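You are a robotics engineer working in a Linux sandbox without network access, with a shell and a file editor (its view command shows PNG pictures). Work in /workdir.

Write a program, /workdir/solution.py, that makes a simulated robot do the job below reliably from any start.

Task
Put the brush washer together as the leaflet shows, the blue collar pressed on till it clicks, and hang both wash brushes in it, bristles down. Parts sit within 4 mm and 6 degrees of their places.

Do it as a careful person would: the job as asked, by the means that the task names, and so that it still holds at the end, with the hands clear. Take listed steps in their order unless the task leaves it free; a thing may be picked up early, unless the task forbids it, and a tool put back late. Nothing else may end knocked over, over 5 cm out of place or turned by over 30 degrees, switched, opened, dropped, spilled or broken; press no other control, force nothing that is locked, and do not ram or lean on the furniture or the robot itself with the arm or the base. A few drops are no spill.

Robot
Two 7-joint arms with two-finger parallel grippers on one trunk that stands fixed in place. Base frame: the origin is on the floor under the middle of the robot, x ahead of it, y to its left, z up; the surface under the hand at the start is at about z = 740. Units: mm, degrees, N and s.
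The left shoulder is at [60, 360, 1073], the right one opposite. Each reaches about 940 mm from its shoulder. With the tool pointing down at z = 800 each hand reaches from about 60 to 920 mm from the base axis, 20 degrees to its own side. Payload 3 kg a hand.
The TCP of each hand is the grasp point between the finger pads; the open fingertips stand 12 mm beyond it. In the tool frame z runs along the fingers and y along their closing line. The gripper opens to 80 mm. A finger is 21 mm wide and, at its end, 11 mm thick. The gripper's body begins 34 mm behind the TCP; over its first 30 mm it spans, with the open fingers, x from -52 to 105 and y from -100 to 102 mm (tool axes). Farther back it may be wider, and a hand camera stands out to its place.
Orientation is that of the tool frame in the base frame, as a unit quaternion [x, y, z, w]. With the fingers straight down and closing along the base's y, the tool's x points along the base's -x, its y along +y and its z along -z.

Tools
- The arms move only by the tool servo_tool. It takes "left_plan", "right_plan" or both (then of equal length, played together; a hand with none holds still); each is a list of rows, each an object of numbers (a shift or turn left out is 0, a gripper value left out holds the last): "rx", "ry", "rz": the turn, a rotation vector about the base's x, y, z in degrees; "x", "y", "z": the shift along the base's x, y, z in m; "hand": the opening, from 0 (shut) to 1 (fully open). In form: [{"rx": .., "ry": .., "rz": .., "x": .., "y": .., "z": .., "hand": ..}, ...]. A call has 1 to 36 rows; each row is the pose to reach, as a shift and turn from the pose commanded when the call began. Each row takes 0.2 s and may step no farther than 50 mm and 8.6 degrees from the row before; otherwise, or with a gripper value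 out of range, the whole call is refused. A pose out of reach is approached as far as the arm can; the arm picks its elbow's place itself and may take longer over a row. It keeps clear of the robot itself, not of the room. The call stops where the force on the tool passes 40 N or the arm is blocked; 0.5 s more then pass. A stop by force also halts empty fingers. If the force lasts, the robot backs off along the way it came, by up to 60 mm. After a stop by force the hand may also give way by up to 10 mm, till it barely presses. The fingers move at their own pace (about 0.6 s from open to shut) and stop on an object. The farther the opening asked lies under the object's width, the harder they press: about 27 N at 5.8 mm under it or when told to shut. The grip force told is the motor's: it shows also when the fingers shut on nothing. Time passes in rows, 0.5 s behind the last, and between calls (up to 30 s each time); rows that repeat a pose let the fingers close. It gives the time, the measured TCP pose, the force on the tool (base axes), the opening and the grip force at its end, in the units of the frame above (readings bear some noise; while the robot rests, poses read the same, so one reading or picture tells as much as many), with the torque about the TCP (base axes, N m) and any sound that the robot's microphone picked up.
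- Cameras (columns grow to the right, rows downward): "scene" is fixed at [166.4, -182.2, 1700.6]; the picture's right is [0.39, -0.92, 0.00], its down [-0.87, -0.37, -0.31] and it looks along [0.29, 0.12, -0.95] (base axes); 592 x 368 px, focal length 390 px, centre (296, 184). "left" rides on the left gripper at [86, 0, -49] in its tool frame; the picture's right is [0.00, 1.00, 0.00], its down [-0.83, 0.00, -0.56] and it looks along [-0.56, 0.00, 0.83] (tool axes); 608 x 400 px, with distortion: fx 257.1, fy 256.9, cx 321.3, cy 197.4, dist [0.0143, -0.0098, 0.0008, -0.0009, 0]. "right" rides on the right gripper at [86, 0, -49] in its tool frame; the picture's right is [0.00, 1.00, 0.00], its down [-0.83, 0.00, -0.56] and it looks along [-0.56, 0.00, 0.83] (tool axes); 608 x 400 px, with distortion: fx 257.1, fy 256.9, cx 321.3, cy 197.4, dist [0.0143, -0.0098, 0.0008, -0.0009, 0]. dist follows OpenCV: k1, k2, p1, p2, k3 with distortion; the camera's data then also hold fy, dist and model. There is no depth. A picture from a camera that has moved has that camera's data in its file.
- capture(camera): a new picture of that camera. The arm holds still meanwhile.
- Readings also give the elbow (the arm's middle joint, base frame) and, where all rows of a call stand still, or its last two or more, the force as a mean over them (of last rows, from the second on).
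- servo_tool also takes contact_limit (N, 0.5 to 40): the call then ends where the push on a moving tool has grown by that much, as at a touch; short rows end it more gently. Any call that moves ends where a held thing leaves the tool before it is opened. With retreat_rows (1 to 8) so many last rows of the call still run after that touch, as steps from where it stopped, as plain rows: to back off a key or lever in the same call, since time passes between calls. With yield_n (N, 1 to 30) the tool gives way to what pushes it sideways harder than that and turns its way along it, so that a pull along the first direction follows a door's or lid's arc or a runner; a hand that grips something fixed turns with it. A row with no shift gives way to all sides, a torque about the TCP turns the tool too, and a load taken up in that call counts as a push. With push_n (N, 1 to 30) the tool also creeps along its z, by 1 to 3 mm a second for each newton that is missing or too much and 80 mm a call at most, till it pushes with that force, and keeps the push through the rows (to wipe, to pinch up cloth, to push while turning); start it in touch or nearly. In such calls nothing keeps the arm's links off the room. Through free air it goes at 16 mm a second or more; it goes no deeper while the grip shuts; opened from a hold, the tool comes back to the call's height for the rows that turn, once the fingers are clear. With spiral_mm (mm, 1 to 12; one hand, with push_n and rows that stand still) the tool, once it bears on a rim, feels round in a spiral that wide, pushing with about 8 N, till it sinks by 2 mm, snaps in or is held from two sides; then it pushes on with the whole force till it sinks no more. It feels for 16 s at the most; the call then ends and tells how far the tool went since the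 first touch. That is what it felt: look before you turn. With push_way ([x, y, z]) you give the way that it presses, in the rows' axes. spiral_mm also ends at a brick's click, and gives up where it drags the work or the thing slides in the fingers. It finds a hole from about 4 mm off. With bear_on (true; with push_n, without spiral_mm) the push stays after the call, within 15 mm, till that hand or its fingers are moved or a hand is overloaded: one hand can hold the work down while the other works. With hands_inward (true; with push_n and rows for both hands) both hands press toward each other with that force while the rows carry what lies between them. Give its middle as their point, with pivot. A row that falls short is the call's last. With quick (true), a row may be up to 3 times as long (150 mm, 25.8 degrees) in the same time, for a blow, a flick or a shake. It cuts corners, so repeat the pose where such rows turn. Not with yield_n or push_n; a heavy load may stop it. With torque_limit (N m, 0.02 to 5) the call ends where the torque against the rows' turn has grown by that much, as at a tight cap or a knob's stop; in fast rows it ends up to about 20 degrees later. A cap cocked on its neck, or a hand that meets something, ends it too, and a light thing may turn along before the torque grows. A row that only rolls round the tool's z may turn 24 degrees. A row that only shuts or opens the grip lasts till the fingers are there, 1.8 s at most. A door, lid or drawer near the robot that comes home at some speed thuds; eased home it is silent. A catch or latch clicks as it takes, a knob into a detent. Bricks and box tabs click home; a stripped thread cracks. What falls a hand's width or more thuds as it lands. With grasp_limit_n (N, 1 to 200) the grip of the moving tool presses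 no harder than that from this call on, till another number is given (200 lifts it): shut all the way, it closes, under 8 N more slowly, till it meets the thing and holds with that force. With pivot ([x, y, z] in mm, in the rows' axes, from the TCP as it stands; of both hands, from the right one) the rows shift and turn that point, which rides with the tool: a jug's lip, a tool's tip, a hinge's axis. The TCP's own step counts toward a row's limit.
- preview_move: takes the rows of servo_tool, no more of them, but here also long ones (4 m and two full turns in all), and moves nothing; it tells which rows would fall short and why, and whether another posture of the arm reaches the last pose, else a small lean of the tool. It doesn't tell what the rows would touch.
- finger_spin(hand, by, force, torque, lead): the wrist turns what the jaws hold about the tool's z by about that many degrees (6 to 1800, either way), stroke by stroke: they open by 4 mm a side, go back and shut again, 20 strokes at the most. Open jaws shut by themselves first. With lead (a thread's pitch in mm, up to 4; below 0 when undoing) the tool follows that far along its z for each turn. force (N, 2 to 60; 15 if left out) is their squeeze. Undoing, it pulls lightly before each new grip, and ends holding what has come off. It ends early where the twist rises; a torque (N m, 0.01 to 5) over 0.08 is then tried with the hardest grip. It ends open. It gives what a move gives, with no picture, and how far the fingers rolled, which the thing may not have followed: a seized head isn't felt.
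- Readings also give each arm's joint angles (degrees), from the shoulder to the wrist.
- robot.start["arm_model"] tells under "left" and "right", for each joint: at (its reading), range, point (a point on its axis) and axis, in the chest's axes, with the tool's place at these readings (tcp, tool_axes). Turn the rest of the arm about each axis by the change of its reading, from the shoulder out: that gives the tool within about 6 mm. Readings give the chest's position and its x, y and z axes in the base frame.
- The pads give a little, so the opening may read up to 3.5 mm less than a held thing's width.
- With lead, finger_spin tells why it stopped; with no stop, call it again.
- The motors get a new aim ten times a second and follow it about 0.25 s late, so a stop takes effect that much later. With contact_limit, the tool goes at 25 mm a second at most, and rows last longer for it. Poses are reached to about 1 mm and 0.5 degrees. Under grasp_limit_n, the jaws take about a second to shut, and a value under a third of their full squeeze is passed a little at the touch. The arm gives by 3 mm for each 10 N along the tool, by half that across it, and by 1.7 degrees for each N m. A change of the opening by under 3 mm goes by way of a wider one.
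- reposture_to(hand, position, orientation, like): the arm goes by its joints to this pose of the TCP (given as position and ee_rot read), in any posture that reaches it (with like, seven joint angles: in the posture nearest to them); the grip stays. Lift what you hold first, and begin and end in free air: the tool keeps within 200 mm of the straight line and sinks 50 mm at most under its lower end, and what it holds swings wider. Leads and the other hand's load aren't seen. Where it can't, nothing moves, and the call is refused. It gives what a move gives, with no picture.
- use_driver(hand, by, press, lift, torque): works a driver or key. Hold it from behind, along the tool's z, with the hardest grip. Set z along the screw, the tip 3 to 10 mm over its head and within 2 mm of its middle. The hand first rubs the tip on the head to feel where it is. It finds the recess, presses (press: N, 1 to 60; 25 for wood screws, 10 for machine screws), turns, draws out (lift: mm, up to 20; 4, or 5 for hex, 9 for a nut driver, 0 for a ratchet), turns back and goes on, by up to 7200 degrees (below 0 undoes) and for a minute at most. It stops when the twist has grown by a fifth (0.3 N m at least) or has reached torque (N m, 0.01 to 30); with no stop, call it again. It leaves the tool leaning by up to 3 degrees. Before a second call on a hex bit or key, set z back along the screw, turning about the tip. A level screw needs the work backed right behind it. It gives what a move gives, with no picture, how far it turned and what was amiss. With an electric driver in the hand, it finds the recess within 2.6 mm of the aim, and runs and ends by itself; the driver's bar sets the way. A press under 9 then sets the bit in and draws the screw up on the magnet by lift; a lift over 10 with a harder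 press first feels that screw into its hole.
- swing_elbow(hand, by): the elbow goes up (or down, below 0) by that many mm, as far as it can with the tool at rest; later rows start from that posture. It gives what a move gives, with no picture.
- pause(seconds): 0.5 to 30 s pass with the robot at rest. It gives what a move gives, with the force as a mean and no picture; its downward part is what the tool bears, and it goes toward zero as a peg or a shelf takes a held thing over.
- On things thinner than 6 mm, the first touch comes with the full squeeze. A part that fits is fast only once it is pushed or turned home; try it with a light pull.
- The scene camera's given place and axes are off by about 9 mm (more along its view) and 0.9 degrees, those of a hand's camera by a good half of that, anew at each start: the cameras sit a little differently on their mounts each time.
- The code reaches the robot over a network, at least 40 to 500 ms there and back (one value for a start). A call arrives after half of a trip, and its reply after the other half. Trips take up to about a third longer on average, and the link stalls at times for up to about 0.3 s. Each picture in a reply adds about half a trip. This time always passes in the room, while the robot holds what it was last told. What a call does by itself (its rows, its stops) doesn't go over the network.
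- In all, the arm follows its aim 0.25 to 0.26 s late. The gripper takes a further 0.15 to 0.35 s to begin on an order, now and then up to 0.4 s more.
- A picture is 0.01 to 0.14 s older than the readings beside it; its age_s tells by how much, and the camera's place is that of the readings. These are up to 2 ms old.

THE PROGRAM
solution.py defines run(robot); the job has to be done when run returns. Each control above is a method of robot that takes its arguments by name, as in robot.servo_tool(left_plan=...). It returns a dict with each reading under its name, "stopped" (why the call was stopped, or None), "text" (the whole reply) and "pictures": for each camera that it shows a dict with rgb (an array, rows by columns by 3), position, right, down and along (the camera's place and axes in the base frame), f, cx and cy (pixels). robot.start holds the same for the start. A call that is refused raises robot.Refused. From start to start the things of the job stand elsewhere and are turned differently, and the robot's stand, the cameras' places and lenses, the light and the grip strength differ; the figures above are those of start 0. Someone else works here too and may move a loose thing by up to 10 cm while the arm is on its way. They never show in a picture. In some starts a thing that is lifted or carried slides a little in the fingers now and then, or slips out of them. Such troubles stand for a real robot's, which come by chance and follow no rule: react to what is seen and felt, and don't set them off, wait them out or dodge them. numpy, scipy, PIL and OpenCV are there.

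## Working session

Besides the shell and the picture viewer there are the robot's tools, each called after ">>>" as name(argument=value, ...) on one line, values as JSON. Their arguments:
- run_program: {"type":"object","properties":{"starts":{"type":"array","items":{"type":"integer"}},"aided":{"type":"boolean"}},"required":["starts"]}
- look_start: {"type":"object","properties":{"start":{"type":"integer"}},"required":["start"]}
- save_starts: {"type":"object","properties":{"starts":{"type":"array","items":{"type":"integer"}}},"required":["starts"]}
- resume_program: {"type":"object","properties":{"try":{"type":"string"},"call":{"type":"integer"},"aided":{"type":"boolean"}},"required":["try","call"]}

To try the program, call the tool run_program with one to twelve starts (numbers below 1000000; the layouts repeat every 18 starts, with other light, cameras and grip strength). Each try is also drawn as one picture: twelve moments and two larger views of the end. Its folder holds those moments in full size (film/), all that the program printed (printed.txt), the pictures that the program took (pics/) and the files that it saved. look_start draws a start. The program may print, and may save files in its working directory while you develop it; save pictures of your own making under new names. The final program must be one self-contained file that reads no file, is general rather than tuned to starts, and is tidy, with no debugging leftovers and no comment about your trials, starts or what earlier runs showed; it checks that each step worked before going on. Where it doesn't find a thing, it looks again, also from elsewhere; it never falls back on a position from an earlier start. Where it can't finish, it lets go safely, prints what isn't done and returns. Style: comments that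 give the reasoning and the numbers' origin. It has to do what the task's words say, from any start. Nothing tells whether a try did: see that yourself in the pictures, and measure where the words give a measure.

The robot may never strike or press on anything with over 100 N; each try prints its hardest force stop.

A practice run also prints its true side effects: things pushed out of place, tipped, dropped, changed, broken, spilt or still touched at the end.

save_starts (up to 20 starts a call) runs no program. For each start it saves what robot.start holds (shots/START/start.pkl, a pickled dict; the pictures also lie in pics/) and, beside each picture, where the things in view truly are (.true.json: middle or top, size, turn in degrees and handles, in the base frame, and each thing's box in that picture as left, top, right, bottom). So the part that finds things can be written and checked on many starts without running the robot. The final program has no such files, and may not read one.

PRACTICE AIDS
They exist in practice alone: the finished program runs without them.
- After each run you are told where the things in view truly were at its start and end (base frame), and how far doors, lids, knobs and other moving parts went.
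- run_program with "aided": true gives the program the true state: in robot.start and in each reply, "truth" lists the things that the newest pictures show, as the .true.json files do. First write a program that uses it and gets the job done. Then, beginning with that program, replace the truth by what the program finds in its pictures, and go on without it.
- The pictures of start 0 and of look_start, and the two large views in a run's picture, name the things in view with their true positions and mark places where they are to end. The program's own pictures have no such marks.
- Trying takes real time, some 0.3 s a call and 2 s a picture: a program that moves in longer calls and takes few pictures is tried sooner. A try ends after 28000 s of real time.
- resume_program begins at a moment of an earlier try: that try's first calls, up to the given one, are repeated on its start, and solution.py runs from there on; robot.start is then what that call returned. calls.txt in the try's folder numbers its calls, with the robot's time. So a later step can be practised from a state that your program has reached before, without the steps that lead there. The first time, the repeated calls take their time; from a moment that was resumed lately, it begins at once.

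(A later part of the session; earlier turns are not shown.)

```bash
cd /workdir; sed -n 980,1450p solution.py
```

```text
        poses, start, stopped = list(poses), self.T, None
        while poses and not stopped:
            rows = []
            # A row's turn is a rotation vector, so one call must stay short of half a turn.
            while poses and len(rows) < 36 and apart(poses[0], start)[1] < 165:
                last = poses.pop(0)
                step = np.r_[(last[:3, 3] - start[:3, 3]) / 1000, rotvec(last @ inv(start))]
                rows.append(dict(zip(('x', 'y', 'z', 'rx', 'ry', 'rz'), step.tolist())))
                if opening is not None:
                    rows[-1]['hand'] = opening / 80
            try:
                self.read(self.robot.servo_tool(**{f'{self.hand}_plan': rows}, **options))
            except self.robot.Refused as refusal:
                raise Setback(f'a move was refused: {refusal}') from None
            start, stopped = last, self.reply['stopped'] or 'leant on' in self.reply['text'] and 'the arm was blocked'
            self.check_load()
        return stopped

    def check_load(self):
        if self.load and THINNEST < self.gap < self.width - 5:      # the fingers may still be closing
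            stopped = self.reply['stopped']
            self.read(dict(self.robot.pause(seconds=1), stopped=stopped))
        if self.load and self.gap < THINNEST:
            name, self.load = self.load, None
            self.room.things[name].T = self.T @ self.hold       # where it was last, to be sought from
            self.room.doubted.add(name)
            raise Setback(f'the {name} has slipped out of the fingers')

    def line(self, T, step=25, **options):
        """Goes straight to a pose. Two rows at rest let the arm catch up with its aim."""
        for _ in range(2):
            stopped = self.play(paced([self.T, T], step) + [T, T], **options)
            if stopped or max(apart(self.T, T)) < 4:
                return stopped
        raise Setback(f'the {self.hand} arm fell short')

    def press(self, force, travel):
        """Pushes down with up to this force, a mm a row. The arm itself gives by up to 0.3 mm a newton."""
        depths = range(1, round(travel + 0.3 * force) + 4)
        self.play([shift(0, 0, -depth) @ self.T for depth in depths], contact_limit=force)

    def grip(self, opening):
        self.play([self.T] * 4, opening)

    def look(self):
        arms = (self, self.other)
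        picture = self.room.listen(self.robot.capture(camera=self.hand))['pictures'][self.hand]
        return View(picture, self.hand, self.mount, {a.hand: a.T for a in arms}, {a.hand: a.gap for a in arms})

    def tool_balls(self):
        balls = hand_balls(self.gap)
        return np.vstack([balls, part_balls(self.load, self.hold)]) if self.load else balls

    def body(self, q):
        """The hand with its load, and the links, as balls for each posture."""
        return carried(self.tool_balls(), self.chain.forward(q)[0]), self.chain.balls(q)

    def clearance(self, q):
        """For each posture the narrowest gap to the room, to the other arm and to this arm's own foot."""
        hand, links = self.body(q)
        body, other = np.hstack([hand, links]), np.hstack(self.other.body(self.other.q))[0]
        feet = np.array([(60, y, z, 105.0) for y in (-360, 360) for z in (780, 880, 980)])
        return np.minimum.reduce([self.room.clearance(body, skip=[self.load]), spacing(hand, feet),
                                  spacing(body, other) - (APART - 22)])

    def route(self, goal):
        """Postures that lead to the goal in the clear, or None. Tries the joints' straight way, then
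        ways by higher or nearer stops, shortest first."""
        seeds = np.linspace(self.q, goal, 3)
        tools = self.chain.forward(seeds)[0]
        tools[1, :3, 3] = (tools[0, :3, 3] + tools[2, :3, 3]) / 2
        lifts = [(0, 0, 50), (0, 0, 120), (0, 120 * self.side, 100), (0, 0, 220), (-90, 0, 60), (-90, 0, 170),
                 (70, 0, 150), (0, 250 * self.side, 180)]
        stops, cost = self.chain.solve([shift(lift) @ T for T in tools for lift in lifts],
                                       np.repeat(seeds, len(lifts), 0), relax=False)
        stops = np.vstack([self.q, goal, self.chain.postures([self.rest])[0], stops])
        room_left = self.clearance(stops)
        first, middle, last = ([i for i in range(3 + k * len(lifts), 3 + (k + 1) * len(lifts))
                                if np.isfinite(cost[i - 3]) and room_left[i] > 15] for k in range(3))
        ways = [[]] + [[a] for a in [2] + first + middle + last] + [[a, b] for a in first for b in last]
        ways += [[a, m, b] for a in first[:3] for m in middle + [2] for b in last[:3]]

        def span(a, b):     # the joints near the shoulder move the hand the most
            return norm((stops[a] - stops[b]) * (3, 3, 2, 2, 1, 1, 1))

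        @functools.cache
        def leg(a, b):
            q = np.linspace(stops[a], stops[b], 3 + int(span(a, b) / 7))
            # 25 mm is kept on the way, but where an end is tighter the margin may grow from there.
            far = cdist(self.chain.forward(q)[0][:, :3, 3], tools[::2, :3, 3])
            return q if (self.clearance(q) > np.minimum(25, (room_left[:2] - 3 + 0.1 * far).min(1))).all() else None

        ways = [list(zip([0, *way], [*way, 1])) for way in ways]
        for way in sorted(ways, key=lambda way: sum(span(*ends) for ends in way)):
            if all(leg(*ends) is not None for ends in way):
                return np.vstack([leg(*ends) for ends in way])
        return None

    def repose(self, q, T):
        """Goes to the pose T by the joints, into the posture q."""
        try:
            self.read(self.robot.reposture_to(hand=self.hand, position=T[:3, 3].tolist(), like=q.tolist(),
                                              orientation=Rotation.from_matrix(T[:3, :3]).as_quat().tolist()))
        except self.robot.Refused:
            return
        self.check_load()

    def follow(self, way, T, opening=None):
        """Leads the tool where these postures would, ending in the pose T, and tells whether it got there."""
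        poses = [self.T, *self.chain.forward(way[1:-1])[0], T]
        stopped = self.play(paced(poses, 22 if self.load else 45) + [T], opening)
        if stopped and re.search('force|blocked', stopped):
            raise Setback(f'the {self.hand} arm met something on its way')
        # The robot picks its own posture, which may drift off the planned one and toward a joint's end.
        strayed = np.abs(self.q - way[-1]).max() > 25 or max(apart(self.T, T)) > 6
        if strayed and self.clearance(np.linspace(self.q, way[-1], 12)).min() > 15:
            self.repose(way[-1], T)
        return max(apart(self.T, T)) < 8

    def links_clear(self, way):
        """Whether the links stay clear of the room on a way begun in the posture that the arm has really taken."""
        q = self.chain.solve(way, [self.q] * len(way), relax=False)[0]
        return self.room.clearance(self.chain.balls(q), skip=[self.load]).min() > 10

    def rate(self, ways):
        """For each way (poses to go through in straight lines) the posture to begin in, and the worst cost on it."""
        first, cost = self.chain.postures(ways[:, 0], self.q)
        q = first
        for k in range(ways.shape[1]):
            if k:
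                before, (q, strain) = q, self.chain.solve(ways[:, k], q, relax=False)
                cost = np.maximum(cost, np.where(np.abs(q - before).max(1) < 60, strain, np.inf))
            cost[self.room.clearance(self.chain.balls(q), skip=[self.load]) < 12] = np.inf
        return first, cost

    def go(self, goals, cost=0.0, margin=20, opening=None):
        """Travels to the best of the poses that can be reached in the clear, and tells which that was.
        A goal may also be a way to be taken next; the arm then goes to its first pose."""
        ways = np.array(goals).reshape(len(goals), -1, 4, 4)
        cost = np.zeros(len(ways)) + cost
        cost[self.room.clearance(carried(self.tool_balls(), ways[:, 0]), skip=[self.load]) < margin] = np.inf
        order = np.argsort(cost)[:np.isfinite(cost).sum()]
        for batch in (order[i:i + 30] for i in range(0, len(order), 30)):
            q, strain = self.rate(ways[batch])
            total = np.where(self.clearance(q) < margin, np.inf, cost[batch] + strain)
            for i in np.argsort(total)[:min(4, np.isfinite(total).sum())]:
                way, onward = self.route(q[i]), ways[batch[i]]
                if way is not None and self.follow(way, onward[0], opening) and self.links_clear(onward):
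                    return batch[i]
        raise NoWay(f'the {self.hand} arm has no clear way')

    def park(self):
        if apart(self.T, self.rest)[0] > 20:
            self.go([self.rest])

    def make_room(self):
        """Sends the other arm to its rest; if this one bars its way, this one goes first."""
        try:
            self.other.park()
        except NoWay:
            self.park()
            self.other.park()


def viewpoint(target, toward, dip, distance, roll=0):
    """The tool's pose for its camera to look at a point, along the bearing `toward` and down by `dip`."""
    sight = heading(toward) * np.cos(np.radians(dip)) - Z * np.sin(np.radians(dip))
    return frame(sight, heading(toward + 90), target - distance * sight) @ turn(Z, roll) @ inv(MOUNT)


# ------------------------------------------------- choosing grips and places

# depth: how far a part goes down from first meeting the washer; press: the force (N) that seats it, if its
# own weight doesn't; fall: how far it may be left to slide down by itself where the hand doesn't fit lower.
Handling = namedtuple('Handling', 'depth press fall')
HANDLING = {'sieve': Handling(POT_RIM - POT_FLOOR, 0, 14), 'collar': Handling(8, 28, 0),
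            'post': Handling(SOCKET_TOP - SOCKET_FLOOR, 12, 0), 'hanger': Handling(CAP_DEPTH, 12, 0),
            'yellow': Handling(SHOULDER, 0, 8), 'green': Handling(SHOULDER, 0, 8)}
LEEWAY = 1.5        # the least gap that is planned for: the arm lands within about 1 mm
END_FOR_END = shift(0, 0, POST_LENGTH) @ turn(Y, 180)

# tool: the tool's pose in the part's frame; width: the part's thickness there; flaw: how far it is from the ideal;
# hold: the part's pose in the tool frame once the fingers are shut; makeshift: no good for putting the part in.
Grip = namedtuple('Grip', 'tool width flaw hold makeshift')


def opening_for(width):
    """The fingers' gap to come at a part: 8 mm to spare on either side."""
    return min(80.0, width + 16 + 5 * (width > 50))


def grips(name):
    """The ways to hold a part. The fingers close across its axis, at the height z, and `lean` off that axis;
    on a lying part they are drawn `back` to keep their tips off the bench."""
    if name == 'sieve':     # by the knob, or by the stem if it has toppled and the knob lies on the bench
        holds = [(lean, 77, 12.6) for lean in (0, 20, 45, 60)]
        holds += [(lean, z, 5) for lean in (66, 75, 83) for z in (45, 53)]
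        rows = [(spin, side * lean, z, 0, width, lean / 20)
                for spin, side in ((0, 1), (180, -1)) for lean, z, width in holds]
    elif name == 'collar':  # by the neck, the tips just over the flange
        rows = [(0, lean, 25 + abs(lean) / 6, 0, 59, abs(lean) / 4) for lean in (0, 12, -12)]
    elif name == 'hanger':  # by the cap, so that the push goes straight down the post
        rows = [(spin, side * lean, z, back, 18.4, lean / 20 + abs(z - 25) / 2 + back / 3 + 0.3 * (spin % 180 > 0))
                for spin in (0, 90, 180, 270) for side in (1, -1) for lean in (0, 15, 30, 45, 57, 66, 75)
                for z in (23, 25, 27, 29) for back in ((0, 4, 7) if lean > 45 else (0,))]
    else:
        # These lie flat and must end upright. Gripped at a slant, the hand points downward at both ends of the trip.
        # A brush is best held by its thick part; the lower holds only serve to shift it.
        holds = ([(z, 10, (z - 86) / 50) for z in (86, 100, 112, 120)] if name == 'post' else
                 [(121, 14, 0), (126, 14, 0.1), (111, 14, 1), (177, 6.6, 4), (82, 8.6, 2), (38, 7.8, 4)])
        rows = [(spin + roll, side * lean, z, back, width, flaw + abs(lean - 57) / 14 + abs(roll) / 5 + back / 4)
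                for spin in (0, 90, 180, 270) for roll in ((0,) if name == 'post' else (0, 10, -10))
                for side in (1, -1) for lean in (50, 57, 61, 66, 75, 85, 105) for z, width, flaw in holds
                for back in (3.5, 5, 7, 9, 11, 12.5)]
    tools = [turn(Z, spin) @ shift(np.sign(lean) * back, 0, z) @ turn(Y, lean) @ DOWN
             for spin, lean, z, back, *_ in rows]
    return [Grip(tool, width, flaw, inv(tool), False) for tool, (*_, width, flaw) in zip(tools, rows)]


def makeshifts(name):
    """The ways to take a part that is overturned or far off, so as to set it right."""
    if name == 'sieve':     # by its disc, outside the feet; pads that meet it askew turn it straight
        def pinch(side, skew):
            return shift(35.5, 0, 11.4) @ turn(Y, skew) @ frame(-X, side * Y) @ shift(0, 0, -9)
        return [Grip(pinch(side, skew), 2.2, 5 + skew / 6, inv(pinch(side, 0)), True)
                for side in (1, -1) for skew in (0, 12, 24)]
    rows = []
    if name == 'collar':    # by its skirt, leaning as far as the camera on the low side allows
        rows = [(shift(0, side * 46.15, -9.6) @ turn(Y, -37), 3.3, 5) for side in (1, -1)]
        rows += [(shift(0, 0, 30) @ turn(Y, lean) @ DOWN, 59, 5) for lean in (25, 40, -25, -40)]    # or at arm's length
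    if name == 'hanger':    # by its bar, from below or from either side
        rows = [(shift(x, 0, BAR_THICK / 2) @ turn(X, roll) @ turn(Z, spin) @ shift(0, 0, -8) @ turn(Y, lean),
                 BAR_THICK if roll else 24, 3 + abs(x + 55) / 20 + abs(lean + 20) / 40)
                for roll in (0, 90, -90) for x in (-40, -60, -79) for spin in (0, 180)
                for lean in ((0, -20, -37, 30) if roll else (0, -20, -37))]
    return [Grip(tool, width, flaw, inv(tool), True) for tool, width, flaw in rows]


def from_below(hold):
    """Whether the fingers point up the part that they hold."""
    return hold[2, 2] > 0.7


def likenesses(thing):
    """The poses that describe a part as well as its own: a round one spun about its axis, the post end for end."""
    if thing.name in ('sieve', 'collar'):
        return [thing.T @ turn(Z, spin) for spin in range(0, 360, 20)]
    return [thing.T] + [thing.T @ END_FOR_END] * (thing.name == 'post')


def squared(hold):
    """A part's pose in the tool frame as the pads force it: its axis midway between them, its sides flat on them."""
    T = frame(hold[:3, 2] * (1, 0, 1), Y, hold[:3, 3] * (1, 0, 1))
    return T @ turn(Z, 90 * round(bearing((inv(T) @ hold)[:3, 0]) / 90))


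def seat(name, things, like):
    """Where a part belongs in the washer. Of the turns that its symmetry allows, the one nearest to `like` is taken."""
    pot = things['pot'].T
    if name in ('sieve', 'collar'):
        return frame(Z, like[:3, 0], apply(pot, (0, 0, POT_FLOOR if name == 'sieve' else COLLAR_SEAT)))
    if name == 'post':
        return pot @ shift(SOCKET_X, 0, SOCKET_FLOOR) @ turn(Z, 90 * round(bearing((inv(pot) @ like)[:3, 0]) / 90))
    if name == 'hanger':
        post = things['post'].T
        return post @ turn(Z, 90 * round(bearing((inv(post) @ pot)[:3, 0]) / 90)) @ shift(0, 0, POST_LENGTH - CAP_DEPTH)
    return frame(Z, like[:3, 0], apply(things['hanger'].T, (HOLE_X[name], 0, BAR_THICK)) - SHOULDER * Z)


def seats(name, things):
    step = {'hanger': 360, 'post': 90, 'sieve': 30, 'collar': 30}.get(name, 20)
    return np.array([seat(name, things, things['pot'].T @ turn(Z, spin)) for spin in range(0, 360, step)])


def withdrawn(tools, far):
    """The tools drawn back along their fingers."""
    return tools @ shift(0, 0, -far)


def landings(room, name, hold, width, places, depth, fall):
    """For a part held so: the tool's way from above each place down into it and out again, and a cost for how
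    tight that is (inf if the hand doesn't fit)."""
    balls = hand_balls(min(80, width + 12))
    ways, cost = np.tile(np.eye(4), (len(places), 3, 1, 1)), np.full(len(places), np.inf)
    for short in np.unique([0, fall / 2, fall]):
        tools = shift(0, 0, short) @ places @ inv(hold)
        gap = np.minimum.reduce([room.clearance(carried(balls, poses), skip=[name])
                                 for poses in (shift(0, 0, depth / 2) @ tools, tools, withdrawn(tools, 45))])
        new = np.where(gap > LEEWAY, 4 / np.maximum(gap, 1) + short / 4, np.inf)
        better = new < cost
        ways[better] = np.stack([shift(0, 0, depth + 40 - short) @ tools, tools, withdrawn(tools, 45)], 1)[better]
        cost[better] = new[better]
    return ways, cost + 5 * (1 - places[:, 2, 2])       # a part is best laid down as it will sit


def stand_offs(room, name, tool, width):
    """The distances from which the open hand can come straight at a grip."""
    far = np.array([0, 15, 32, 50, 70, 95, 125, 160])
    gap = room.clearance(carried(hand_balls(opening_for(width)), [withdrawn(tool, d) for d in far]), skip=[name])
    return list(far[(np.minimum.accumulate(gap) > LEEWAY) & (gap > 13) & (far >= 50)])


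def open_grips(room, thing, choice, shunned=()):
    """The grips that the hand has room for on a part as it lies, best first: (cost, the part's pose, grip)."""
    name, options = thing.name, []
    for lie in likenesses(thing):
        downward = [grip for grip in choice if (lie @ grip.tool)[2, 2] < -0.5]
        for width in {grip.width for grip in downward}:
            some = [grip for grip in downward if grip.width == width]
            tools = lie @ np.array([grip.tool for grip in some])
            gap = room.clearance(carried(hand_balls(opening_for(width)), tools), skip=[name])
            # Only the pads may touch the part itself.
            gap[part_clearance(carried(hand_balls(width + 5), tools), Thing(name, lie)) < 0.8] = 0
            options += [(grip.flaw + 3 / room_left + 2 * sum(max(apart(tool, T)) < 8 for _, T in shunned), lie, grip)
                        for grip, tool, room_left in zip(some, tools, gap) if room_left > LEEWAY]
    # Grips that differ only by a few mm are alike to the arm, so just the best of each kind is kept.
    kinds, tools = [], np.empty((0, 4, 4))
    for option in sorted(options, key=lambda option: option[0]):
        tool = option[1] @ option[2].tool
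        if len(kinds) < 48 and (np.abs(tools - tool)[:, :3] > (0.1, 0.1, 0.1, 8)).any((1, 2)).all():
            lifted = carried(hand_balls(option[2].width), [shift(0, 0, up) @ tool for up in range(0, 61, 12)])
            if room.clearance(lifted, skip=[name]).min() > LEEWAY and stand_offs(room, name, tool, option[2].width):
                kinds, tools = kinds + [option], np.concatenate([tools, [tool]])
    return kinds


def plan_pick(room, arms, thing, choice, places, depth, fall, shunned=()):
    """The best arm and grip to take a part to one of the places: (cost, arm, the part's pose, grip), or None."""
    kinds, best = open_grips(room, thing, choice, shunned), None
    landed = {}
    for arm in arms if kinds else ():
        tools = np.array([lie @ grip.tool for _, lie, grip in kinds])
        q, cost = arm.rate(np.stack([withdrawn(tools, 70), tools, shift(0, 0, 60) @ tools], 1))
        cost += np.array([kind[0] for kind in kinds]) + sum(who is arm for who, _ in shunned)
        resting = np.hstack(arm.other.body(arm.other.chain.postures([arm.other.rest], arm.other.q)[0]))[0]
        cost[spacing(np.hstack(arm.body(q)), resting) < APART] = np.inf
        tried = 0
        for i in np.argsort(cost)[:np.isfinite(cost).sum()]:
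            if best and (cost[i] >= best[0] or tried > 3):
                break
            _, lie, grip = kinds[i]
            if i not in landed:
                landed[i] = landings(room, thing.name, grip.hold, grip.width, places, depth, fall)
            ways, tight = landed[i]
            fits = np.isfinite(tight)
            if fits.any():
                tried += 1
                total = cost[i] + (tight[fits] + arm.rate(ways[fits])[1]).min()
                if total < (best[0] if best else np.inf):
                    best = total, arm, lie, grip
    return best


def lift_off(room, arm):
    """The tool's poses that lift a part clear. The bench ends 30 mm before the board, so a part that lies near
    there is first brought inward, rather than be raised where it could fall to the floor."""
    name, board = arm.load, room.things['board'].T
    balls, lacking = part_balls(name, arm.hold), -80 - apply(inv(board), room.things[name].middle)[0]

    def raised(tool, least):
        tools = [shift(0, 0, up) @ tool for up in range(least, 200, 10)]
        return tools[(room.clearance(carried(balls, tools), skip=[name]) > 12).argmax()]

    if lacking > 30:
        low = raised(arm.T, 16)
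        for share, aside in itertools.product((1, 0.7, 0.4), (0, 0.6, -0.6)):
            inside = shift(share * lacking * (board[:3, 0] + aside * board[:3, 1])) @ low
            track = np.array([between(low, inside, far) for far in (0.3, 0.6, 1)] + [raised(inside, 40)])
            if room.clearance(carried(arm.tool_balls(), track), skip=[name]).min() > 6 and arm.links_clear(track):
                return [low, inside, track[-1]]
    return [raised(arm.T, 60)]


def free_spots(room, thing, tool=None, count=16):
    """Poses in which a part could be laid down on the board, where there is the most room round it."""
    name, board = thing.name, room.things['board'].T
    others = np.vstack([apply(other.T, SKIN[other.name]) for other in room.parts([name])])
    spots = apply(board, [(x, y, 0) for x in range(-90, 91, 30) for y in range(-180, 181, 30)])
    spots = spots[np.argsort(-np.minimum(cdist(spots[:, :2], others[:, :2]).min(1), 170) + np.abs(spots[:, 1]) / 20)]
    if name in ('sieve', 'collar'):     # set down on its rim the sieve rights itself, from up to about 70 degrees
        attitudes = [turn(Y, -tip) for tip in ((0, 25, 48) if name == 'sieve' else (0,))]
    elif name == 'hanger':
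        attitudes = [turn(X, roll) for roll in (0, 90, -90)]
    else:       # level, with the side up that the hand is on
        up = Z if abs(thing.T[2, 2]) < 0.5 or tool is None else -tool[:3, 2]
        attitudes = [turn(Y, -90) @ turn(Z, -90 * round(bearing(up @ thing.T[:3, :3]) / 90) if name == 'post'
                                         else -bearing(up @ thing.T[:3, :3]))]
    poses = []
    for attitude in attitudes:
        middle, low = apply(attitude, MIDDLE[name]), apply(attitude, SKIN[name])[:, 2].min()
        laid = np.array([shift(spot) @ turn(Z, yaw) @ shift(-middle[0], -middle[1], -low) @ attitude
                         for spot in spots[:30] for yaw in range(0, 360, 45)])
        # Lifted off the board, it must have room to the sides as well.
        raised = carried(part_balls(name, np.eye(4)), shift(0, 0, 14) @ laid)
        poses += list(laid[room.clearance(raised, skip=[name]) > 12][:count])
    return np.array(poses)


def drags(room, thing):
    """The tool's ways to come down on a part's middle and draw it to where it can be gripped, and their costs."""
    name, back = thing.name, inv(thing.T)
    above = thing.middle + 100 * Z
    top = above - Z * min(100, *(solid.first_hit(apply(back, above), -back[None, :3, 2])[0] for solid in thing.solids))
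    # The fingertips are wider than the part, so they are set off toward its freer side.
    touch = max((top + 6 * heading(way) for way in range(0, 360, 30)),
                key=lambda point: room.clearance(np.array([(*(point + 12 * Z), 0)]), skip=[name]))
    # A leaning hand touches with the lower corner of its fingertips.
    tools = [(shift(touch) @ turn(Z, spin) @ turn(Y, lean) @ DOWN @ shift(10.5 * (lean > 0), 0, -12), lean / 20)
             for spin in range(0, 360, 30) for lean in (0, 30, 55)]
    ways, cost, board = [], [], room.things['board'].T
    for toward, far in itertools.product(range(0, 360, 30), (22, 45, 85)):
        along = heading(bearing(board[:3, 0]) + toward)
        there = Thing(name, shift(far * along) @ thing.T)
        track = [shift(share * far * along + 6 * Z) @ thing.T for share in (0.2, 0.6, 1)]   # its floor is no hindrance
        free = room.clearance(carried(part_balls(name, np.eye(4)), track), skip=[name]).min() > 0
        if not free or apply(inv(board), there.middle)[0] < -130:       # the bench ends just before the board
            continue
        # Even a drag that promises no grip is worth a try, as it may tip the part onto another side.
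        options = open_grips(room, there, grips(name) + makeshifts(name))
        promise = options[0][0] + 40 / len(options) if options else 60
        for start, flaw in tools:
            way = [shift(0, 0, 50) @ start, start, shift(far * along) @ start]
            if room.clearance(carried(hand_balls(0), way), skip=[name]).min() > LEEWAY:
                ways.append(way)
                cost.append(promise + far / 40 + flaw)
    if not ways:
        raise NoWay(f'the {name} can be neither gripped nor dragged')
    return np.array(ways), np.array(cost)


def watch_poses(target, points, blockers, across):
    """Poses from which a camera sees the points round a target, and their costs. A good one is near, not blocked
    by any of the balls, and looks square to `across`, the way in which the part may slide in the fingers."""
    poses, costs = [], []
    for toward in range(-180, 180, 15):
        for dip in (22, 33, 45):
            for distance in (210, 250, 300, 370):
                eye = (viewpoint(target, toward, dip, distance) @ MOUNT)[:3, 3]
                rays = unit(points - eye)
                along = np.clip((blockers[:, :3] - eye) @ rays.T, 0, np.linalg.norm(points - eye, axis=1))
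                off = np.linalg.norm(eye + along[..., None] * rays - blockers[:, None, :3], axis=2) - blockers[:, 3:]
                cost = (8 * (off.min(0) < 1).mean() + 1 / (1.15 - (heading(toward) @ across) ** 2)
                        + (distance - 210) / 70 + (dip - 22) / 25)
                for roll in (0, 40, -40):
                    poses.append(viewpoint(target, toward, dip, distance, roll))
                    costs.append(cost + abs(roll) / 80)
    return poses, np.array(costs)


# ------------------------------------------------- keeping track of the things

class Eyes:
    """Finds the things with the hand cameras and keeps their poses up to date."""

    def __init__(self, robot):
        self.room = Room()
        self.things, self.doubted = self.room.things, self.room.doubted
        self.arms = left, right = Arm(robot, 'left', self.room), Arm(robot, 'right', self.room)
        left.other, right.other = right, left
        self.surveyed = False
        self.fitted = []        # the parts that are in their places

    def unfit(self, name):
        """Notes that a part may have left its place, and with it what it bears."""
        self.doubted.add(name)
        self.fitted.remove(name)
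        for borne in [part for part in self.fitted if BEARER[part] == name]:
            self.unfit(borne)

    def others(self, name):
        return [thing for thing in self.things.values() if thing.name != name]
```

```bash
cd /workdir; sed -n 1450,1770p solution.py
```

```text
        return [thing for thing in self.things.values() if thing.name != name]

    def gaze(self, arm, target, toward, dip, distance):
        """A picture of a point from about this side, or from as near to that as the arm can get."""
        options = list(itertools.product((0, 20, -20, 45, -45, 80, -80), (0, 12, -12), (0, 50, 110)))
        goals = [viewpoint(target, toward + a, dip + b, distance + c) for a, b, c in options]
        costs = [abs(a) / 15 + abs(b) / 10 + c / 60 for a, b, c in options]
        if apart(arm.other.T, goals[0])[0] < 420:
            arm.make_room()
        arm.go(goals, costs, margin=30, opening=80)
        return arm.look()

    def look_round(self, spot, sides):
        """Pictures of a spot from several sides, each a bearing, a dip and a distance, by an empty hand."""
        arm = min((arm for arm in self.arms if not arm.load), key=lambda arm: -arm.side * spot[1])
        views = []
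        for side in sides:
            try:
                views.append(self.gaze(arm, spot, *side))
            except NoWay:
                continue
        return views

    def survey(self):
        """Finds board, leaflet and pot, calibrates both hand cameras on them, and then finds the parts."""
        self.things.clear()
        views, level = [], TABLE + BOARD_THICK
        for x, out, z in ((430, 200, 1080), (380, 260, 1120), (520, 170, 1130)):
            for arm in sorted(self.arms, key=lambda arm: arm.side * arm.T[1, 3]):
                arm.go([shift(x, 30 + arm.side * out, z) @ DOWN], opening=80)
                views.append(arm.look())

            def best(name, area, floor):        # uncalibrated cameras disagree, so each view is searched alone
                return max((find(name, [view], [], area, [floor], count=2) for view in views), key=lambda r: r[1])

            board, board_score = best('board', ((330, -280), (820, 320)), level)
            if board_score > 0.5:
                middle = board.middle[:2]
                leaflet, leaflet_score = best('leaflet', (middle + (160, -220), middle + (340, 220)), TABLE)
                pot, pot_score = best('pot', (middle - (200, 280), middle + (200, 280)), level)
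                if min(leaflet_score, pot_score) > 0.45:
                    break
        else:
            raise Setback('the board, the leaflet or the pot is not to be seen')
        pot, board = (lying(thing.name, shift(0, 0, level - thing.T[2, 3]) @ thing.T) for thing in (pot, board))
        self.things.update(pot=pot, board=board, leaflet=leaflet)
        # A mount's error shows only as the hand turns, so the pot is viewed from well apart and at several slants.
        close, above = [], []
        for arm in self.arms:
            for toward, dip in ((-80, 35), (0, 40), (70, 65)):
                close.append(self.gaze(arm, pot.middle, arm.side * toward, dip, 230))
            above.append(self.gaze(arm, apply(board.T, (10, 170 * arm.side, 0)), 0, 80, 340))
        views = close + views[-2:] + above
        score = calibrate(pot, board, views)
        if score < 0.45:
            raise Setback('the pictures of the pot disagree')
        board.T = shift(0, 0, pot.T[2, 3] - board.T[2, 3]) @ board.T        # its rounded rim makes it seem lower
        self.things['leaflet'] = lying('leaflet', leaflet.T)
        refine(self.things['leaflet'], views, [pot], (8, 6, 4, 3, 2, 1.5))
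        bench = board.middle[:2] - (230, 480), board.middle[:2] + (300, 480)
        for name in ('collar', 'hanger', 'yellow', 'green', 'sieve', 'post'):      # the plain ones last, by elimination
            if not self.spot(name, views, bench):
                self.doubted.add(name)
        self.surveyed = True

    def spot(self, name, views, area, closer=True):
        """Seeks a loose part in the pictures, and notes it if it is there. A doubtful find gets a closer look."""
        level = self.things['board'].T[2, 3]
        floors = [level, level - BOARD_THICK] + [level + 8] * (name in ('post', 'yellow', 'green'))     # on its rests
        # Many rims resemble the post, so more places are tried for it, and it must rest on something there.
        strict = {'count': 8, 'possible': self.room.bears} if name == 'post' else {}
        thing, score = find(name, views, self.others(name), area, floors, **strict)
        if closer and 0.3 < score < 0.6:
            views = self.look_round(thing.middle, ((-75, 50, 230), (75, 50, 230), (0, 85, 230))) or views
            return self.spot(name, views, (thing.middle[:2] - 60, thing.middle[:2] + 60), closer=False)
        if score > 0.5:
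            self.things[name] = thing
        return score > 0.5

    def move_washer(self, T):
        """Gives the pot this pose, and takes what is in it along."""
        step, self.things['pot'].T = T @ inv(self.things['pot'].T), T
        for name in self.fitted:
            self.things[name].T = step @ self.things[name].T

    def see_washer(self, views, slack=3):
        """Fits the pot anew, and tells how well it is borne out. A view from the side is vague about distance,
        so unless the pot has plainly moved, what was known of it counts too and the views are adjusted to it."""
        parts, moved, kept = self.room.parts(), self.standing_pot(slack), self.standing_pot(0.5)

        def forget_noise():
            for view in views:
                view.noise.T = view.noise.guess

        forget_noise()
        fit([moved], views, parts, cameras=0)
        moved_score = support(moved, views, parts)
        fit([kept], views, parts, (3, 2, 1.5, 1.5))
        pot, score = kept, support(kept, views, parts)
        if moved_score > score + 0.03:
            pot, score = moved, moved_score
            forget_noise()
        if score > 0.4 or slack > 3:
            self.move_washer(pot.T)
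        return score

    def standing_pot(self, slack):
        """The pot to be fitted: it may slide and turn on the board, but neither rise nor tip."""
        return Thing('pot', self.things['pot'].T, (slack, slack, 0.01, 0.001, 0.001, slack))

    def spot_washer(self, views, area):
        """Seeks the pot, with what is in it, in the pictures."""
        before = self.things['pot'].T
        loose = [thing for thing in self.others('pot') if thing.name not in self.fitted]
        found = []
        for T in [before] + Chart('pot', views, loose, area).scan('pot', LIES['pot'][0], [before[2, 3]], 8):
            self.move_washer(T)
            self.see_washer(views, 10)
            found.append((self.see_washer(views), self.things['pot'].T))
        score, T = max(found, key=lambda row: row[0])
        self.move_washer(T if score > 0.5 else before)
        return score > 0.5

    def view_washer(self):
        """Pictures of the washer from above and from sides where the post stands clear, with the pot fitted to them."""
        pot = self.things['pot'].T
        sides = sorted(bearing(pot[:3, :3] @ heading(off)) for off in (60, -60, 120, -120))
        sides = [(toward, 32, 280) for toward in sides if abs(toward) < 115] + [(0, 60, 280)]
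        views = self.look_round(apply(pot, (0, 0, 90)), sides)
        if not views or self.see_washer(views) < 0.4:
            self.doubted.add('pot')
            raise Setback('the pot is not where it was')
        return views

    def spot_on_washer(self, name, views):
        """Seeks a part that is caught above its place or lies on top of the washer, and notes it if it is there."""
        home, depth = seat(name, self.things, self.things[name].T), HANDLING[name].depth
        mouth = shift(home[:3, 3] + depth * Z)
        tips = [np.eye(4)] + [turn(heading(way), tip) for tip in (7, 16) for way in range(0, 360, 60)]
        trials = [mouth @ tip @ inv(mouth) @ shift(0, 0, up) @ home
                  for tip in tips for up in np.arange(0, depth + 6, 8)]
        part = Thing(name, home, (8, 8, depth, 15, 15, 15))
        score = polish(part, views, self.room.parts(), trials, 0.6)
        if score < 0.6 and name in PAINT:       # a grey part would be confused with the rims there
            top = apply(self.things['pot'].T, (0, 0, COLLAR_SEAT + COLLAR_TOP if 'collar' in self.fitted else POT_RIM))
            on_top = find(name, views, [], (top[:2] - 60, top[:2] + 60), [top[2], top[2] - 8])
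            part, score = on_top if on_top[1] > max(score, 0.6) else (part, score)
        if score > 0.45:
            self.things[name] = part
        return score > 0.45

    def seek(self, name):
        """Looks for a thing that is not where it was thought to be: round there first, then all over the bench."""
        board, last = self.things['board'].T, self.things.get(name)
        if last and name != 'pot':
            if norm((last.middle - self.things['pot'].middle)[:2]) < 90 and BEARER[name] in ('pot', *self.fitted):
                self.things[name] = Thing(name, seat(name, self.things, last.T))
                views = self.view_washer()
                if self.in_place(name, views) or self.spot_on_washer(name, views):
                    self.doubted.discard(name)
                    return
            del self.things[name]
        spots = [np.r_[last.middle[:2], TABLE + 20]] if last else []
        spots += [apply(board, (x, y, 0)) for x, y in ((0, 0), (-60, 230), (-60, -230), (150, 230), (150, -230))]
        for spot in spots:
            views = self.look_round(spot, ((-50, 55, 330), (50, 55, 330), (0, 80, 330)))
            area = spot[:2] - 260, spot[:2] + 260
            if views and (self.spot_washer(views, area) if name == 'pot' else self.spot(name, views, area)):
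                self.doubted.discard(name)
                return
        raise Missing(f'the {name} is not to be found')

    def still_there(self, thing, view):
        """Fits a part in a new close view, and tells whether it lies where it did."""
        before = thing.T
        thing.expect((2, 2, 0.7, 1.5, 1.5, 2), shift(thing.middle))
        fit([thing], [view], self.others(thing.name), cameras=0)
        score = support(thing, [view], self.others(thing.name))     # seen end on, paint looks pale, so only edges count
        moved = np.linalg.norm(apply(thing.T, SKIN[thing.name]) - apply(before, SKIN[thing.name]), axis=1).max()
        return score > 0.4 and moved < 5

    def see_held(self, arm, sunk=False):
        """Measures, with both cameras, how the part lies in the fingers and where its place is."""
        name, views, T = arm.load, [arm.look(), arm.other.look()], arm.T @ squared(arm.hold)
        if sunk:        # in its hole it can only have been pushed up between the pads
            part, trials = Thing(name, T, (0.7, 0.7, 4, 1, 1, 1), T), [shift(0, 0, up) @ T for up in (5, 10, 16)]
        else:       # the pads fix it sideways; between them it may slide and swivel
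            part = Thing(name, T, (4, 0.5, 4, 0.5, 8, 0.5), arm.T)
            slides = [(0, 0, 0, 0, swivel, 0) for swivel in (6, 13, 21, 30, 40, 50)]
            slides += [(x, 0, z, 0, 0, 0) for mm in (5, 10, 16) for x, z in ((mm, 0), (0, mm), (mm, mm), (mm, -mm))]
            trials = jostled(part, arm.T, slides)
        self.things[name] = part
        everything = self.room.parts()
        score = polish(part, views, everything, trials, 0.6)
        pot_score = self.see_washer(views)
        if pot_score < 0.4:
            self.doubted.add('pot')
            raise Setback('the pot is not where it was')
        if score < 0.4:
            raise BadGrip(f'the {name} is not to be made out in the fingers')
        pot, bearer = self.standing_pot(0.5), Thing(BEARER[name], self.things[BEARER[name]].T, PLAY)
        fit([part, pot] + [bearer] * (bearer.name != 'pot'), views, everything, (3, 2, 1.5, 1.5))
        self.move_washer(pot.T)
        if bearer.name != 'pot':
            if support(bearer, views, everything) < 0.35:
                self.unfit(bearer.name)
                raise Setback(f'the {bearer.name} is not in its place')
            self.things[bearer.name] = bearer
        arm.hold = inv(arm.T) @ part.T

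    def seated(self, name):
        """Whether a part, as last seen, sits in its place. The task allows 4 mm and 6 degrees."""
        T = inv(self.things['pot'].T) @ self.things[name].T
        return norm(apply(T, MIDDLE[name]) - MIDDLE[name] - PLACE[name]) < 3.8 and angle(T[:3, 2], Z) < 5.5

    def in_place(self, name, views):
        """Whether the pictures show a part in its place. Its joint leaves it little play, save upward."""
        start = seat(name, self.things, self.things[name].T)
        side, tip = {'sieve': (1.5, 1), 'post': (0.2, 0.4)}.get(name, (0.5, 1.2))
        part = Thing(name, start, (side, side, 2, tip, tip, tip), start @ shift(0, 0, HANDLING[name].depth))
        score = refine(part, views, self.room.parts(), (4, 3, 2, 1.5, 1.5))
        if score > 0.42:
            self.things[name] = part
        return score > 0.42 and self.seated(name)


# -------------------------------------------------------------------- the job

class Job(Eyes):
    TRIES = 8       # setbacks on one step before it is given up

    def __init__(self, robot):
        super().__init__(robot)
        self.failed_grips = []
        self.setbacks = Counter()
        self.checked = False

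    def either_arm(self, spot, step):
        """Makes room for the arm on the spot's side; after each setback it is the other one's turn."""
        arm = sorted(self.arms, key=lambda arm: -arm.side * spot[1])[self.setbacks[step] % 2]
        arm.make_room()
        return arm

    # -- picking

    def pick(self, name):
        """Takes a part so that it can go into the washer. If it lies too awkwardly, it is first brought elsewhere."""
        for detours in range(3):
            thing, (depth, _, fall) = self.things[name], HANDLING[name]
            plan_for = functools.partial(plan_pick, self.room, self.arms, thing, shunned=self.failed_grips)
            plan = plan_for(grips(name), seats(name, self.things), depth, fall)
            awkward = plan is None or (plan[0] > 11 and name != 'collar' and not detours)   # it is mostly 2 to 8
            # Upside down, a part need only be lifted, to be handed over.
            underhand = [grip for grip in makeshifts(name) if from_below(grip.hold)]
            if awkward and (detour := plan_for(grips(name) + makeshifts(name), free_spots(self.room, thing), 10, 6)):
                self.lay_down(self.take(thing, *detour[1:]))
            elif plan := plan or plan_for(underhand, shift(0, 0, 80) @ likenesses(thing), 0, 0):
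                return self.take(thing, *plan[1:])
            else:
                self.drag(thing)
            self.seek(name)
        raise Setback(f'no grip on the {name} leads to its place')

    def drag(self, thing):
        """Draws a part that leaves the fingers no room into the open, with shut fingertips pressed on its top."""
        self.doubted.add(thing.name)
        ways, cost = drags(self.room, thing)
        arm = self.either_arm(thing.middle, thing.name)
        arm.grip(0)
        _, start, end = ways[arm.go(ways, cost, margin=10)]
        if arm.line(shift(0, 0, -6) @ start, contact_limit=3):
            pressed = shift(0, 0, -1.5) @ arm.T     # the arm's give turns this into about 5 N
            arm.play([pressed, *paced([pressed, end @ inv(start) @ pressed], 5)], contact_limit=15)
        arm.line(shift(0, 0, 50) @ arm.T, contact_limit=10)

    def close_on(self, arm, thing, grip):
        """Shuts the fingers on a part, and checks by their gap that they have it."""
        arm.grip(0)
        if not max(THINNEST, grip.width - 4.5) < arm.gap < grip.width + 3:      # the pads give by up to 3.5 mm
            raise Setback(f'the fingers did not close on the {thing.name} as they should')
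        arm.load, arm.width = thing.name, grip.width
        arm.hold = grip.hold if grip.makeshift else squared(inv(arm.T) @ thing.T)

    def take(self, thing, arm, lie, grip):
        """Comes at a part, grips it and lifts it clear."""
        name, thing.T = thing.name, lie
        tool = lie @ grip.tool
        # Till the part is in the hand, any setback means that it is sought anew and this grip is thought less of.
        self.doubted.add(name)
        self.failed_grips.append((arm, tool))
        arm.make_room()
        far = np.array(stand_offs(self.room, name, tool, grip.width))
        arm.go([[withdrawn(tool, d), tool, shift(0, 0, 60) @ tool] for d in far], far / 25, 10, opening_for(grip.width))
        # It is looked at from close by, and again between the fingers, as someone may have moved it meanwhile.
        for _ in range(2):
            if not self.still_there(thing, arm.look()):
                raise Setback(f'the {name} is not where it was')
            tool = thing.T @ grip.tool
            # A fingertip that grazes the bench in the last 3 mm is near enough.
            if max(apart(arm.T, tool)) > 1.5 and arm.line(tool, contact_limit=6) and max(apart(arm.T, tool)) > 3:
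                raise Setback(f'the hand touched something on its way to the {name}')
        self.close_on(arm, thing, grip)
        self.doubted.discard(name)
        self.failed_grips.pop()
        way = [arm.T, *lift_off(self.room, arm)]
        for reached, goal in enumerate(way[1:]):
            if arm.line(goal, contact_limit=10):
                for back in way[reached::-1]:
                    arm.line(back, contact_limit=5)
                self.failed_grips.append((arm, tool))
                self.let_go(arm)
                raise Setback(f'the {name} is caught on something')
        return arm

    def hand_over(self, giver):
        """Passes a part that is held from below to the other hand, which takes it from above."""
        taker, name, part = giver.other, giver.load, self.things[giver.load]
        giver.make_room()
        # The hands meet high over the board. The giver points 18 degrees downward, so that the taker can do so too.
        spots = apply(self.things['board'].T, [(x, 0, z) for z in (250, 300) for x in (-40, -100, 20)])
        giver.go([frame(3 * heading(-90 * giver.side) - Z, Z, spot) for spot in spots], np.arange(6) / 3)
```

```bash
cd /workdir; sed -n 1770,2060p solution.py; python -m pyflakes solution.py 2>&1 | head
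```

```text
        giver.go([frame(3 * heading(-90 * giver.side) - Z, Z, spot) for spot in spots], np.arange(6) / 3)
        part.T = giver.T @ giver.hold
        offers = [(lie, grip) for lie in likenesses(part) for grip in grips(name) if grip.flaw < 1.6]
        tools = np.array([lie @ grip.tool for lie, grip in offers])
        gaps = spacing(carried(hand_balls(80), tools), carried(hand_balls(giver.gap), [giver.T])[0])
        cost = np.where(gaps > 20, 100 / np.maximum(gaps, 20), np.inf) + [grip.flaw for _, grip in offers]
        part.T, grip = offers[taker.go(np.stack([withdrawn(tools, 110), tools], 1), cost, opening=80)]
        for spread in (5, 2):       # it is looked at from afar, and again between the fingers
            part.expect((spread,) * 6)
            # The giver's camera is so near that a slight sag of the part makes many pixels.
            if refine(part, [taker.look(), giver.look()], [], (12, 9, 6, 4, 3, 2, 1.5)) < 0.4:
                raise Setback(f'the {name} is not to be made out in the fingers')
            if taker.line(part.T @ grip.tool, contact_limit=4):
                raise Setback(f'the hand touched something on its way to the {name}')
            giver.check_load()
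        self.close_on(taker, part, grip)
        giver.load = None
        giver.grip(giver.width + 11)
        for arm in (giver, taker):
            arm.line(withdrawn(arm.T, 55), contact_limit=10)
        return taker

    def let_go(self, arm):
        """Opens the fingers a little and draws them back. Where the part then lies remains to be seen."""
        self.doubted.add(arm.load)
        self.things[arm.load].T, arm.load = arm.T @ arm.hold, None
        arm.grip(min(80, arm.width + 12))
        arm.line(withdrawn(arm.T, 50), contact_limit=10)

    def lay_down(self, arm):
        """Puts the held part on a free spot of the board."""
        thing = self.things[arm.load]
        thing.T = arm.T @ arm.hold
        arm.make_room()
        # If the roomiest spots won't do, any will; and fingertips that reach past the part may let go a little higher.
        for count, fall in ((16, 6), (16, 12), (240, 16)):
            spots = free_spots(self.room, thing, arm.T, count)
            ways, tight = landings(self.room, arm.load, arm.hold, arm.width, spots, 10, fall)
            with contextlib.suppress(NoWay):
                arm.line(shift(0, 0, -1) @ ways[arm.go(ways, tight, margin=8), 1], contact_limit=4)
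                return self.let_go(arm)
        raise NoWay(f'the {arm.load} cannot be laid down')

    # -- placing

    def post_watcher(self, arm, place):
        """Sends the other hand to look from the side at where the part goes in."""
        name = arm.load
        mouth = place[:3, 3] + HANDLING[name].depth * Z
        points = mouth + np.array([(0, 0, 0), (0, 0, 10), (0, 0, -15), (0, 0, 25), (0, 0, 50)])
        links = arm.chain.balls(arm.q)[0]
        blockers = np.vstack([carried(hand_balls(arm.gap), [arm.T, shift(0, 0, -30) @ arm.T]).reshape(-1, 4), links])
        if name == 'post':      # the pot may stand in front of its socket
            blockers = np.vstack([blockers, [(*apply(self.things['pot'].T, (0, 0, z)), 46) for z in (30, 50)]])
        poses, costs = watch_poses(mouth, points, blockers, np.cross(arm.T[:3, 1], Z))
        # The working hand will go lower yet, and then back; the watcher must stay clear of all that.
        seated = place @ inv(arm.hold)
        swept = carried(hand_balls(80), [arm.T, between(arm.T, seated, 0.5), seated, withdrawn(seated, 55)])
        swept = np.vstack([swept.reshape(-1, 4)[::2], links])
        order = np.argsort(costs)
        poses, costs = np.array(poses)[order], costs[order]
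        costs[spacing(carried(hand_balls(80)[::2], poses), swept) < APART + 10 * min(self.setbacks[name], 4)] = np.inf
        try:
            arm.other.go(poses, costs, opening=80)
        except NoWay:       # the working hand's own camera has to do
            arm.other.park()

    def aim(self, arm, height):
        """The tool's pose for the part to be so high over its place."""
        return shift(0, 0, height) @ seat(arm.load, self.things, arm.T @ arm.hold) @ inv(arm.hold)

    def height(self, arm):
        """How high the held part is over its place."""
        return apply(arm.T @ arm.hold, (0, 0, 0))[2] - seat(arm.load, self.things, arm.T @ arm.hold)[2, 3]

    def aside(self, arm):
        """How far the held part is beside its place, in x and y."""
        return (arm.T @ arm.hold - self.aim(arm, 0) @ arm.hold)[:2, 3]

    def draw_near(self, arm, above, tight):
        """Takes a round part low over the board to the pot's safer side, and only there raises it, to one of the
        poses `above` the pot. Should it fall from that height, it may roll as far as the bench's edge."""
        board, balls = self.things['board'].T, part_balls(arm.load, arm.hold)
        here, ways, cost = apply(arm.T @ arm.hold, (0, 0, 0)), [], []
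        for side in (120 * heading(way) for way in range(0, 360, 30)):      # 28 mm between collar and pot
            spot = np.r_[(self.things['pot'].T[:3, 3] + side)[:2], here[2]]
            track = [shift(share * (spot - here)) @ arm.T for share in np.linspace(0.2, 1, 9)]
            barred = self.room.clearance(carried(balls, track), skip=[arm.load]).min() < 25
            ways += [[shift(side - 60 * Z) @ tool, shift(side) @ tool, tool] for tool in above]
            cost += list(tight + norm(spot - here) / 60 - min(0, apply(inv(board), spot)[0]) / 20 + 4 * barred)
        with contextlib.suppress(NoWay):        # then it goes the direct way
            if any(arm.line(tool) for tool in ways[arm.go(ways, cost, margin=15)][1:]):
                raise Setback(f'the {arm.hand} arm met something on its way')

    def bring(self, arm):
        """Carries the part over its place and measures it there. Tells how far short of it the hand must stop."""
        name, (depth, _, fall) = arm.load, HANDLING[arm.load]
        for _ in range(3):
            places, planned = seats(name, self.things), arm.hold
            ways, tight = landings(self.room, name, arm.hold, arm.width, places, depth, fall)
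            arm.make_room()
            if name in ('sieve', 'collar') and self.height(arm) < depth:
                self.draw_near(arm, ways[:, 0], tight)
            i = arm.go(ways, tight, margin=6)
            self.post_watcher(arm, places[i])
            self.see_held(arm)
            # If it has slid in the fingers, the hand may no longer fit where it was planned to go.
            way, tight = landings(self.room, name, arm.hold, arm.width,
                                  np.array([seat(name, self.things, arm.T @ arm.hold)]), depth, fall)
            if np.isfinite(tight[0]) and apart(planned, arm.hold)[1] < 10:
                return way[0, 1, 2, 3] - self.aim(arm, 0)[2, 3]
        raise BadGrip(f'the {name} does not keep its place in the fingers')

    def align(self, arm):
        """Brings the part to just above where it goes in, correcting by sight."""
        depth = HANDLING[arm.load].depth
        arm.line(self.aim(arm, depth + 7), contact_limit=6)
        for _ in range(3):
            self.see_held(arm)
            far = norm(self.aside(arm))
            arm.line(self.aim(arm, depth + 3), contact_limit=6)
            if far < 0.8:       # the arm does not land more exactly than that
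                break

    def insert(self, arm, short):
        """Lowers the part into its place and presses it home, till the cameras show it there."""
        name, (depth, press, _) = arm.load, HANDLING[arm.load]
        on_rim = max(depth * 5 / 8, depth - 12)     # a part that stops higher than this has missed its hole
        for attempt in range(4):
            self.align(arm)
            arm.line(self.aim(arm, short or -3), contact_limit=5)
            if self.height(arm) > on_rim:
                if not attempt:
                    continue
                arm.play([arm.T] * 3, push_n=10, push_way=[0, 0, -1], spiral_mm=2.5 + attempt)
                arm.play([shift(0, 0, up) @ arm.T for up in (3, 5, 5)])     # takes back the push
                arm.play(paced([arm.T, shift(0, 0, short - 3 - self.height(arm)) @ arm.T], 10), contact_limit=5)
                if press and self.height(arm) < on_rim:     # feeling round may have dragged the washer along
                    self.move_washer(shift(*self.aside(arm), 0) @ self.things['pot'].T)
            unlatched = name == 'collar' and not self.room.latched
            if press and self.height(arm) < on_rim and (self.height(arm) > 1 or unlatched):
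                arm.press(press, max(0, self.height(arm)))
            if press:       # pressing may have pushed it up between the pads
                self.see_held(arm, sunk=self.height(arm) < on_rim)
            if norm(self.aside(arm)) < 4:       # else it went down beside the hole
                if name == 'collar':        # pressed right down it has latched, even if the click was missed
                    self.room.latched |= self.height(arm) < 1
                if self.room.latched if name == 'collar' else self.height(arm) < short + 3.5:
                    return
            arm.line(shift(0, 0, depth + 5 - self.height(arm)) @ arm.T, contact_limit=10)
        raise Setback(f'the {name} does not go in')

    def install(self, name):
        """Fits one part, from wherever it is."""
        if name in self.doubted:
            self.seek(name)
            if self.seated(name):       # it was there already, or has fallen into its place
                self.fitted.append(name)
                return
        for arm in self.arms:
            if arm.load not in (None, name):
                self.lay_down(arm)
        arm = next((arm for arm in self.arms if arm.load), None) or self.pick(name)
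        try:
            if from_below(arm.hold):
                arm = self.hand_over(arm)
            short = self.bring(arm)
        except (NoWay, BadGrip):        # not with this grip
            self.lay_down(arm)
            raise
        self.insert(arm, short if short > 1 else 0)
        self.let_go(arm)
        views = [arm.look(), arm.other.look()]
        self.see_washer(views)
        if not self.in_place(name, views):
            raise Setback(f'the {name} is not seen in its place')
        self.doubted.discard(name)
        self.fitted.append(name)
        self.failed_grips.clear()

    def click(self):
        """Presses on a collar that lies in its place but is out of its catch, with shut fingertips on its rim."""
        if not self.in_place('collar', self.view_washer()):
            self.unfit('collar')
            raise Setback('the collar is not in its place')
        pot = self.things['pot'].T
        arm = self.either_arm(pot[:3, 3], 'click')
        arm.grip(0)
        spots = np.array(list(itertools.product(range(0, 360, 30), (0, 15, 30), (0, 90, 180, 270))))
        # The fingertips start 8 mm over the flange, and the hand may lean outward to clear the hanger.
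        tools = np.array([pot @ turn(Z, side) @ shift(44, 0, COLLAR_SEAT + 20) @ turn(Y, lean) @ turn(Z, spin)
                          @ withdrawn(DOWN, 12) for side, lean, spin in spots])
        ways = np.stack([withdrawn(tools, 40), tools, shift(0, 0, -8) @ tools], 1)
        gaps = self.room.clearance(carried(hand_balls(0), ways.reshape(-1, 4, 4)), skip=['collar'])
        cost = np.where(gaps.reshape(-1, 3).min(1) > 4, spots[:, 1] / 15, np.inf)
        for _ in range(2):
            i = arm.go(ways, cost, margin=8)
            arm.line(tools[i], contact_limit=5)
            arm.press(HANDLING['collar'].press / 2, 8)
            arm.line(ways[i, 0], contact_limit=10)
            if self.room.latched:
                return
            cost += 5 * np.cos(np.radians(spots[:, 0] - spots[i, 0]))
        self.room.latched = True        # pressed down on both sides it has latched, even if the click was missed

    def last_look(self):
        """Checks the whole washer once more."""
        for arm in self.arms:
            arm.make_room()
        views = self.view_washer()
        amiss = [name for name in ORDER[1:] if not self.in_place(name, views)]      # the collar shuts the sieve in
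        for name in amiss[::-1]:
            self.unfit(name)
        if amiss:
            raise Setback(f'not seen in place: {", ".join(amiss)}')
        self.checked = True

    # -- going on after a setback

    def back_off(self):
        """Takes the hands out from among the things, the way they came in."""
        for arm in sorted(self.arms, key=lambda arm: bool(arm.load)):       # an empty one may be in the other's way
            if arm.load:
                near = norm(self.aside(arm)) < 30
                rise = HANDLING[arm.load].depth + 35 - self.height(arm) if near else 25 - arm.clearance(arm.q)[0]
                if rise > 5:
                    arm.line(shift(0, 0, rise) @ arm.T, contact_limit=15)
                continue
            if THINNEST < arm.gap < 70 and arm.squeeze > 5:
                arm.grip(min(80, arm.gap + 14))
            if self.room.clearance(carried(arm.tool_balls(), [arm.T]))[0] < 25:
                arm.line(withdrawn(arm.T, 55), contact_limit=15)

    def undone(self):
        """The steps that are left, in their order."""
        return (['survey'] * (not self.surveyed) + ['click'] * ('collar' in self.fitted and not self.room.latched)
                + [name for name in ORDER if name not in self.fitted] + ['last look'] * (not self.checked))

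    def do(self):
        """Takes the next step till none is left, or till one has failed too often."""
        stumbled = False
        while (steps := self.undone()) and self.setbacks[steps[0]] < self.TRIES:
            step = steps[0]
            try:
                if stumbled:
                    self.back_off()
                if step == 'survey':
                    self.survey()
                    continue
                if 'pot' in self.doubted:
                    self.seek('pot')
                {'click': self.click, 'last look': self.last_look}.get(step, functools.partial(self.install, step))()
                stumbled = False
            except (Setback, ValueError) as setback:        # the latter where pictures give the sums nothing to go on
                print(f'{step}: {setback}')
                self.setbacks[step] += 3 if isinstance(setback, Missing) else 1     # more searching shows nothing new
                stumbled = True

    def leave(self):
        """Puts down what is still held and takes both hands clear, as far as that can be done."""
        for action in (self.back_off, *(functools.partial(self.clear_hand, arm) for arm in 2 * self.arms)):
            try:
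                action()
            except Setback as setback:
                print(setback)

    def clear_hand(self, arm):
        """Empties a hand and takes it to its rest."""
        if arm.load:
            try:
                self.lay_down(arm)
            except NoWay:       # then it goes straight down, till it rests on whatever is there
                lowest = part_balls(arm.load, arm.T @ arm.hold)[:, 2].min()
                arm.line(shift(0, 0, TABLE - lowest) @ arm.T, contact_limit=4)
                self.let_go(arm)
        arm.park()


def run(robot):
    job = Job(robot)
    try:
        job.do()
    finally:
        job.leave()
    undone = job.undone()
    print(f'Not done: {", ".join(undone)}.' if undone else 'The brush washer is put together, with both brushes in it.')
python3.13: No module named pyflakes
```

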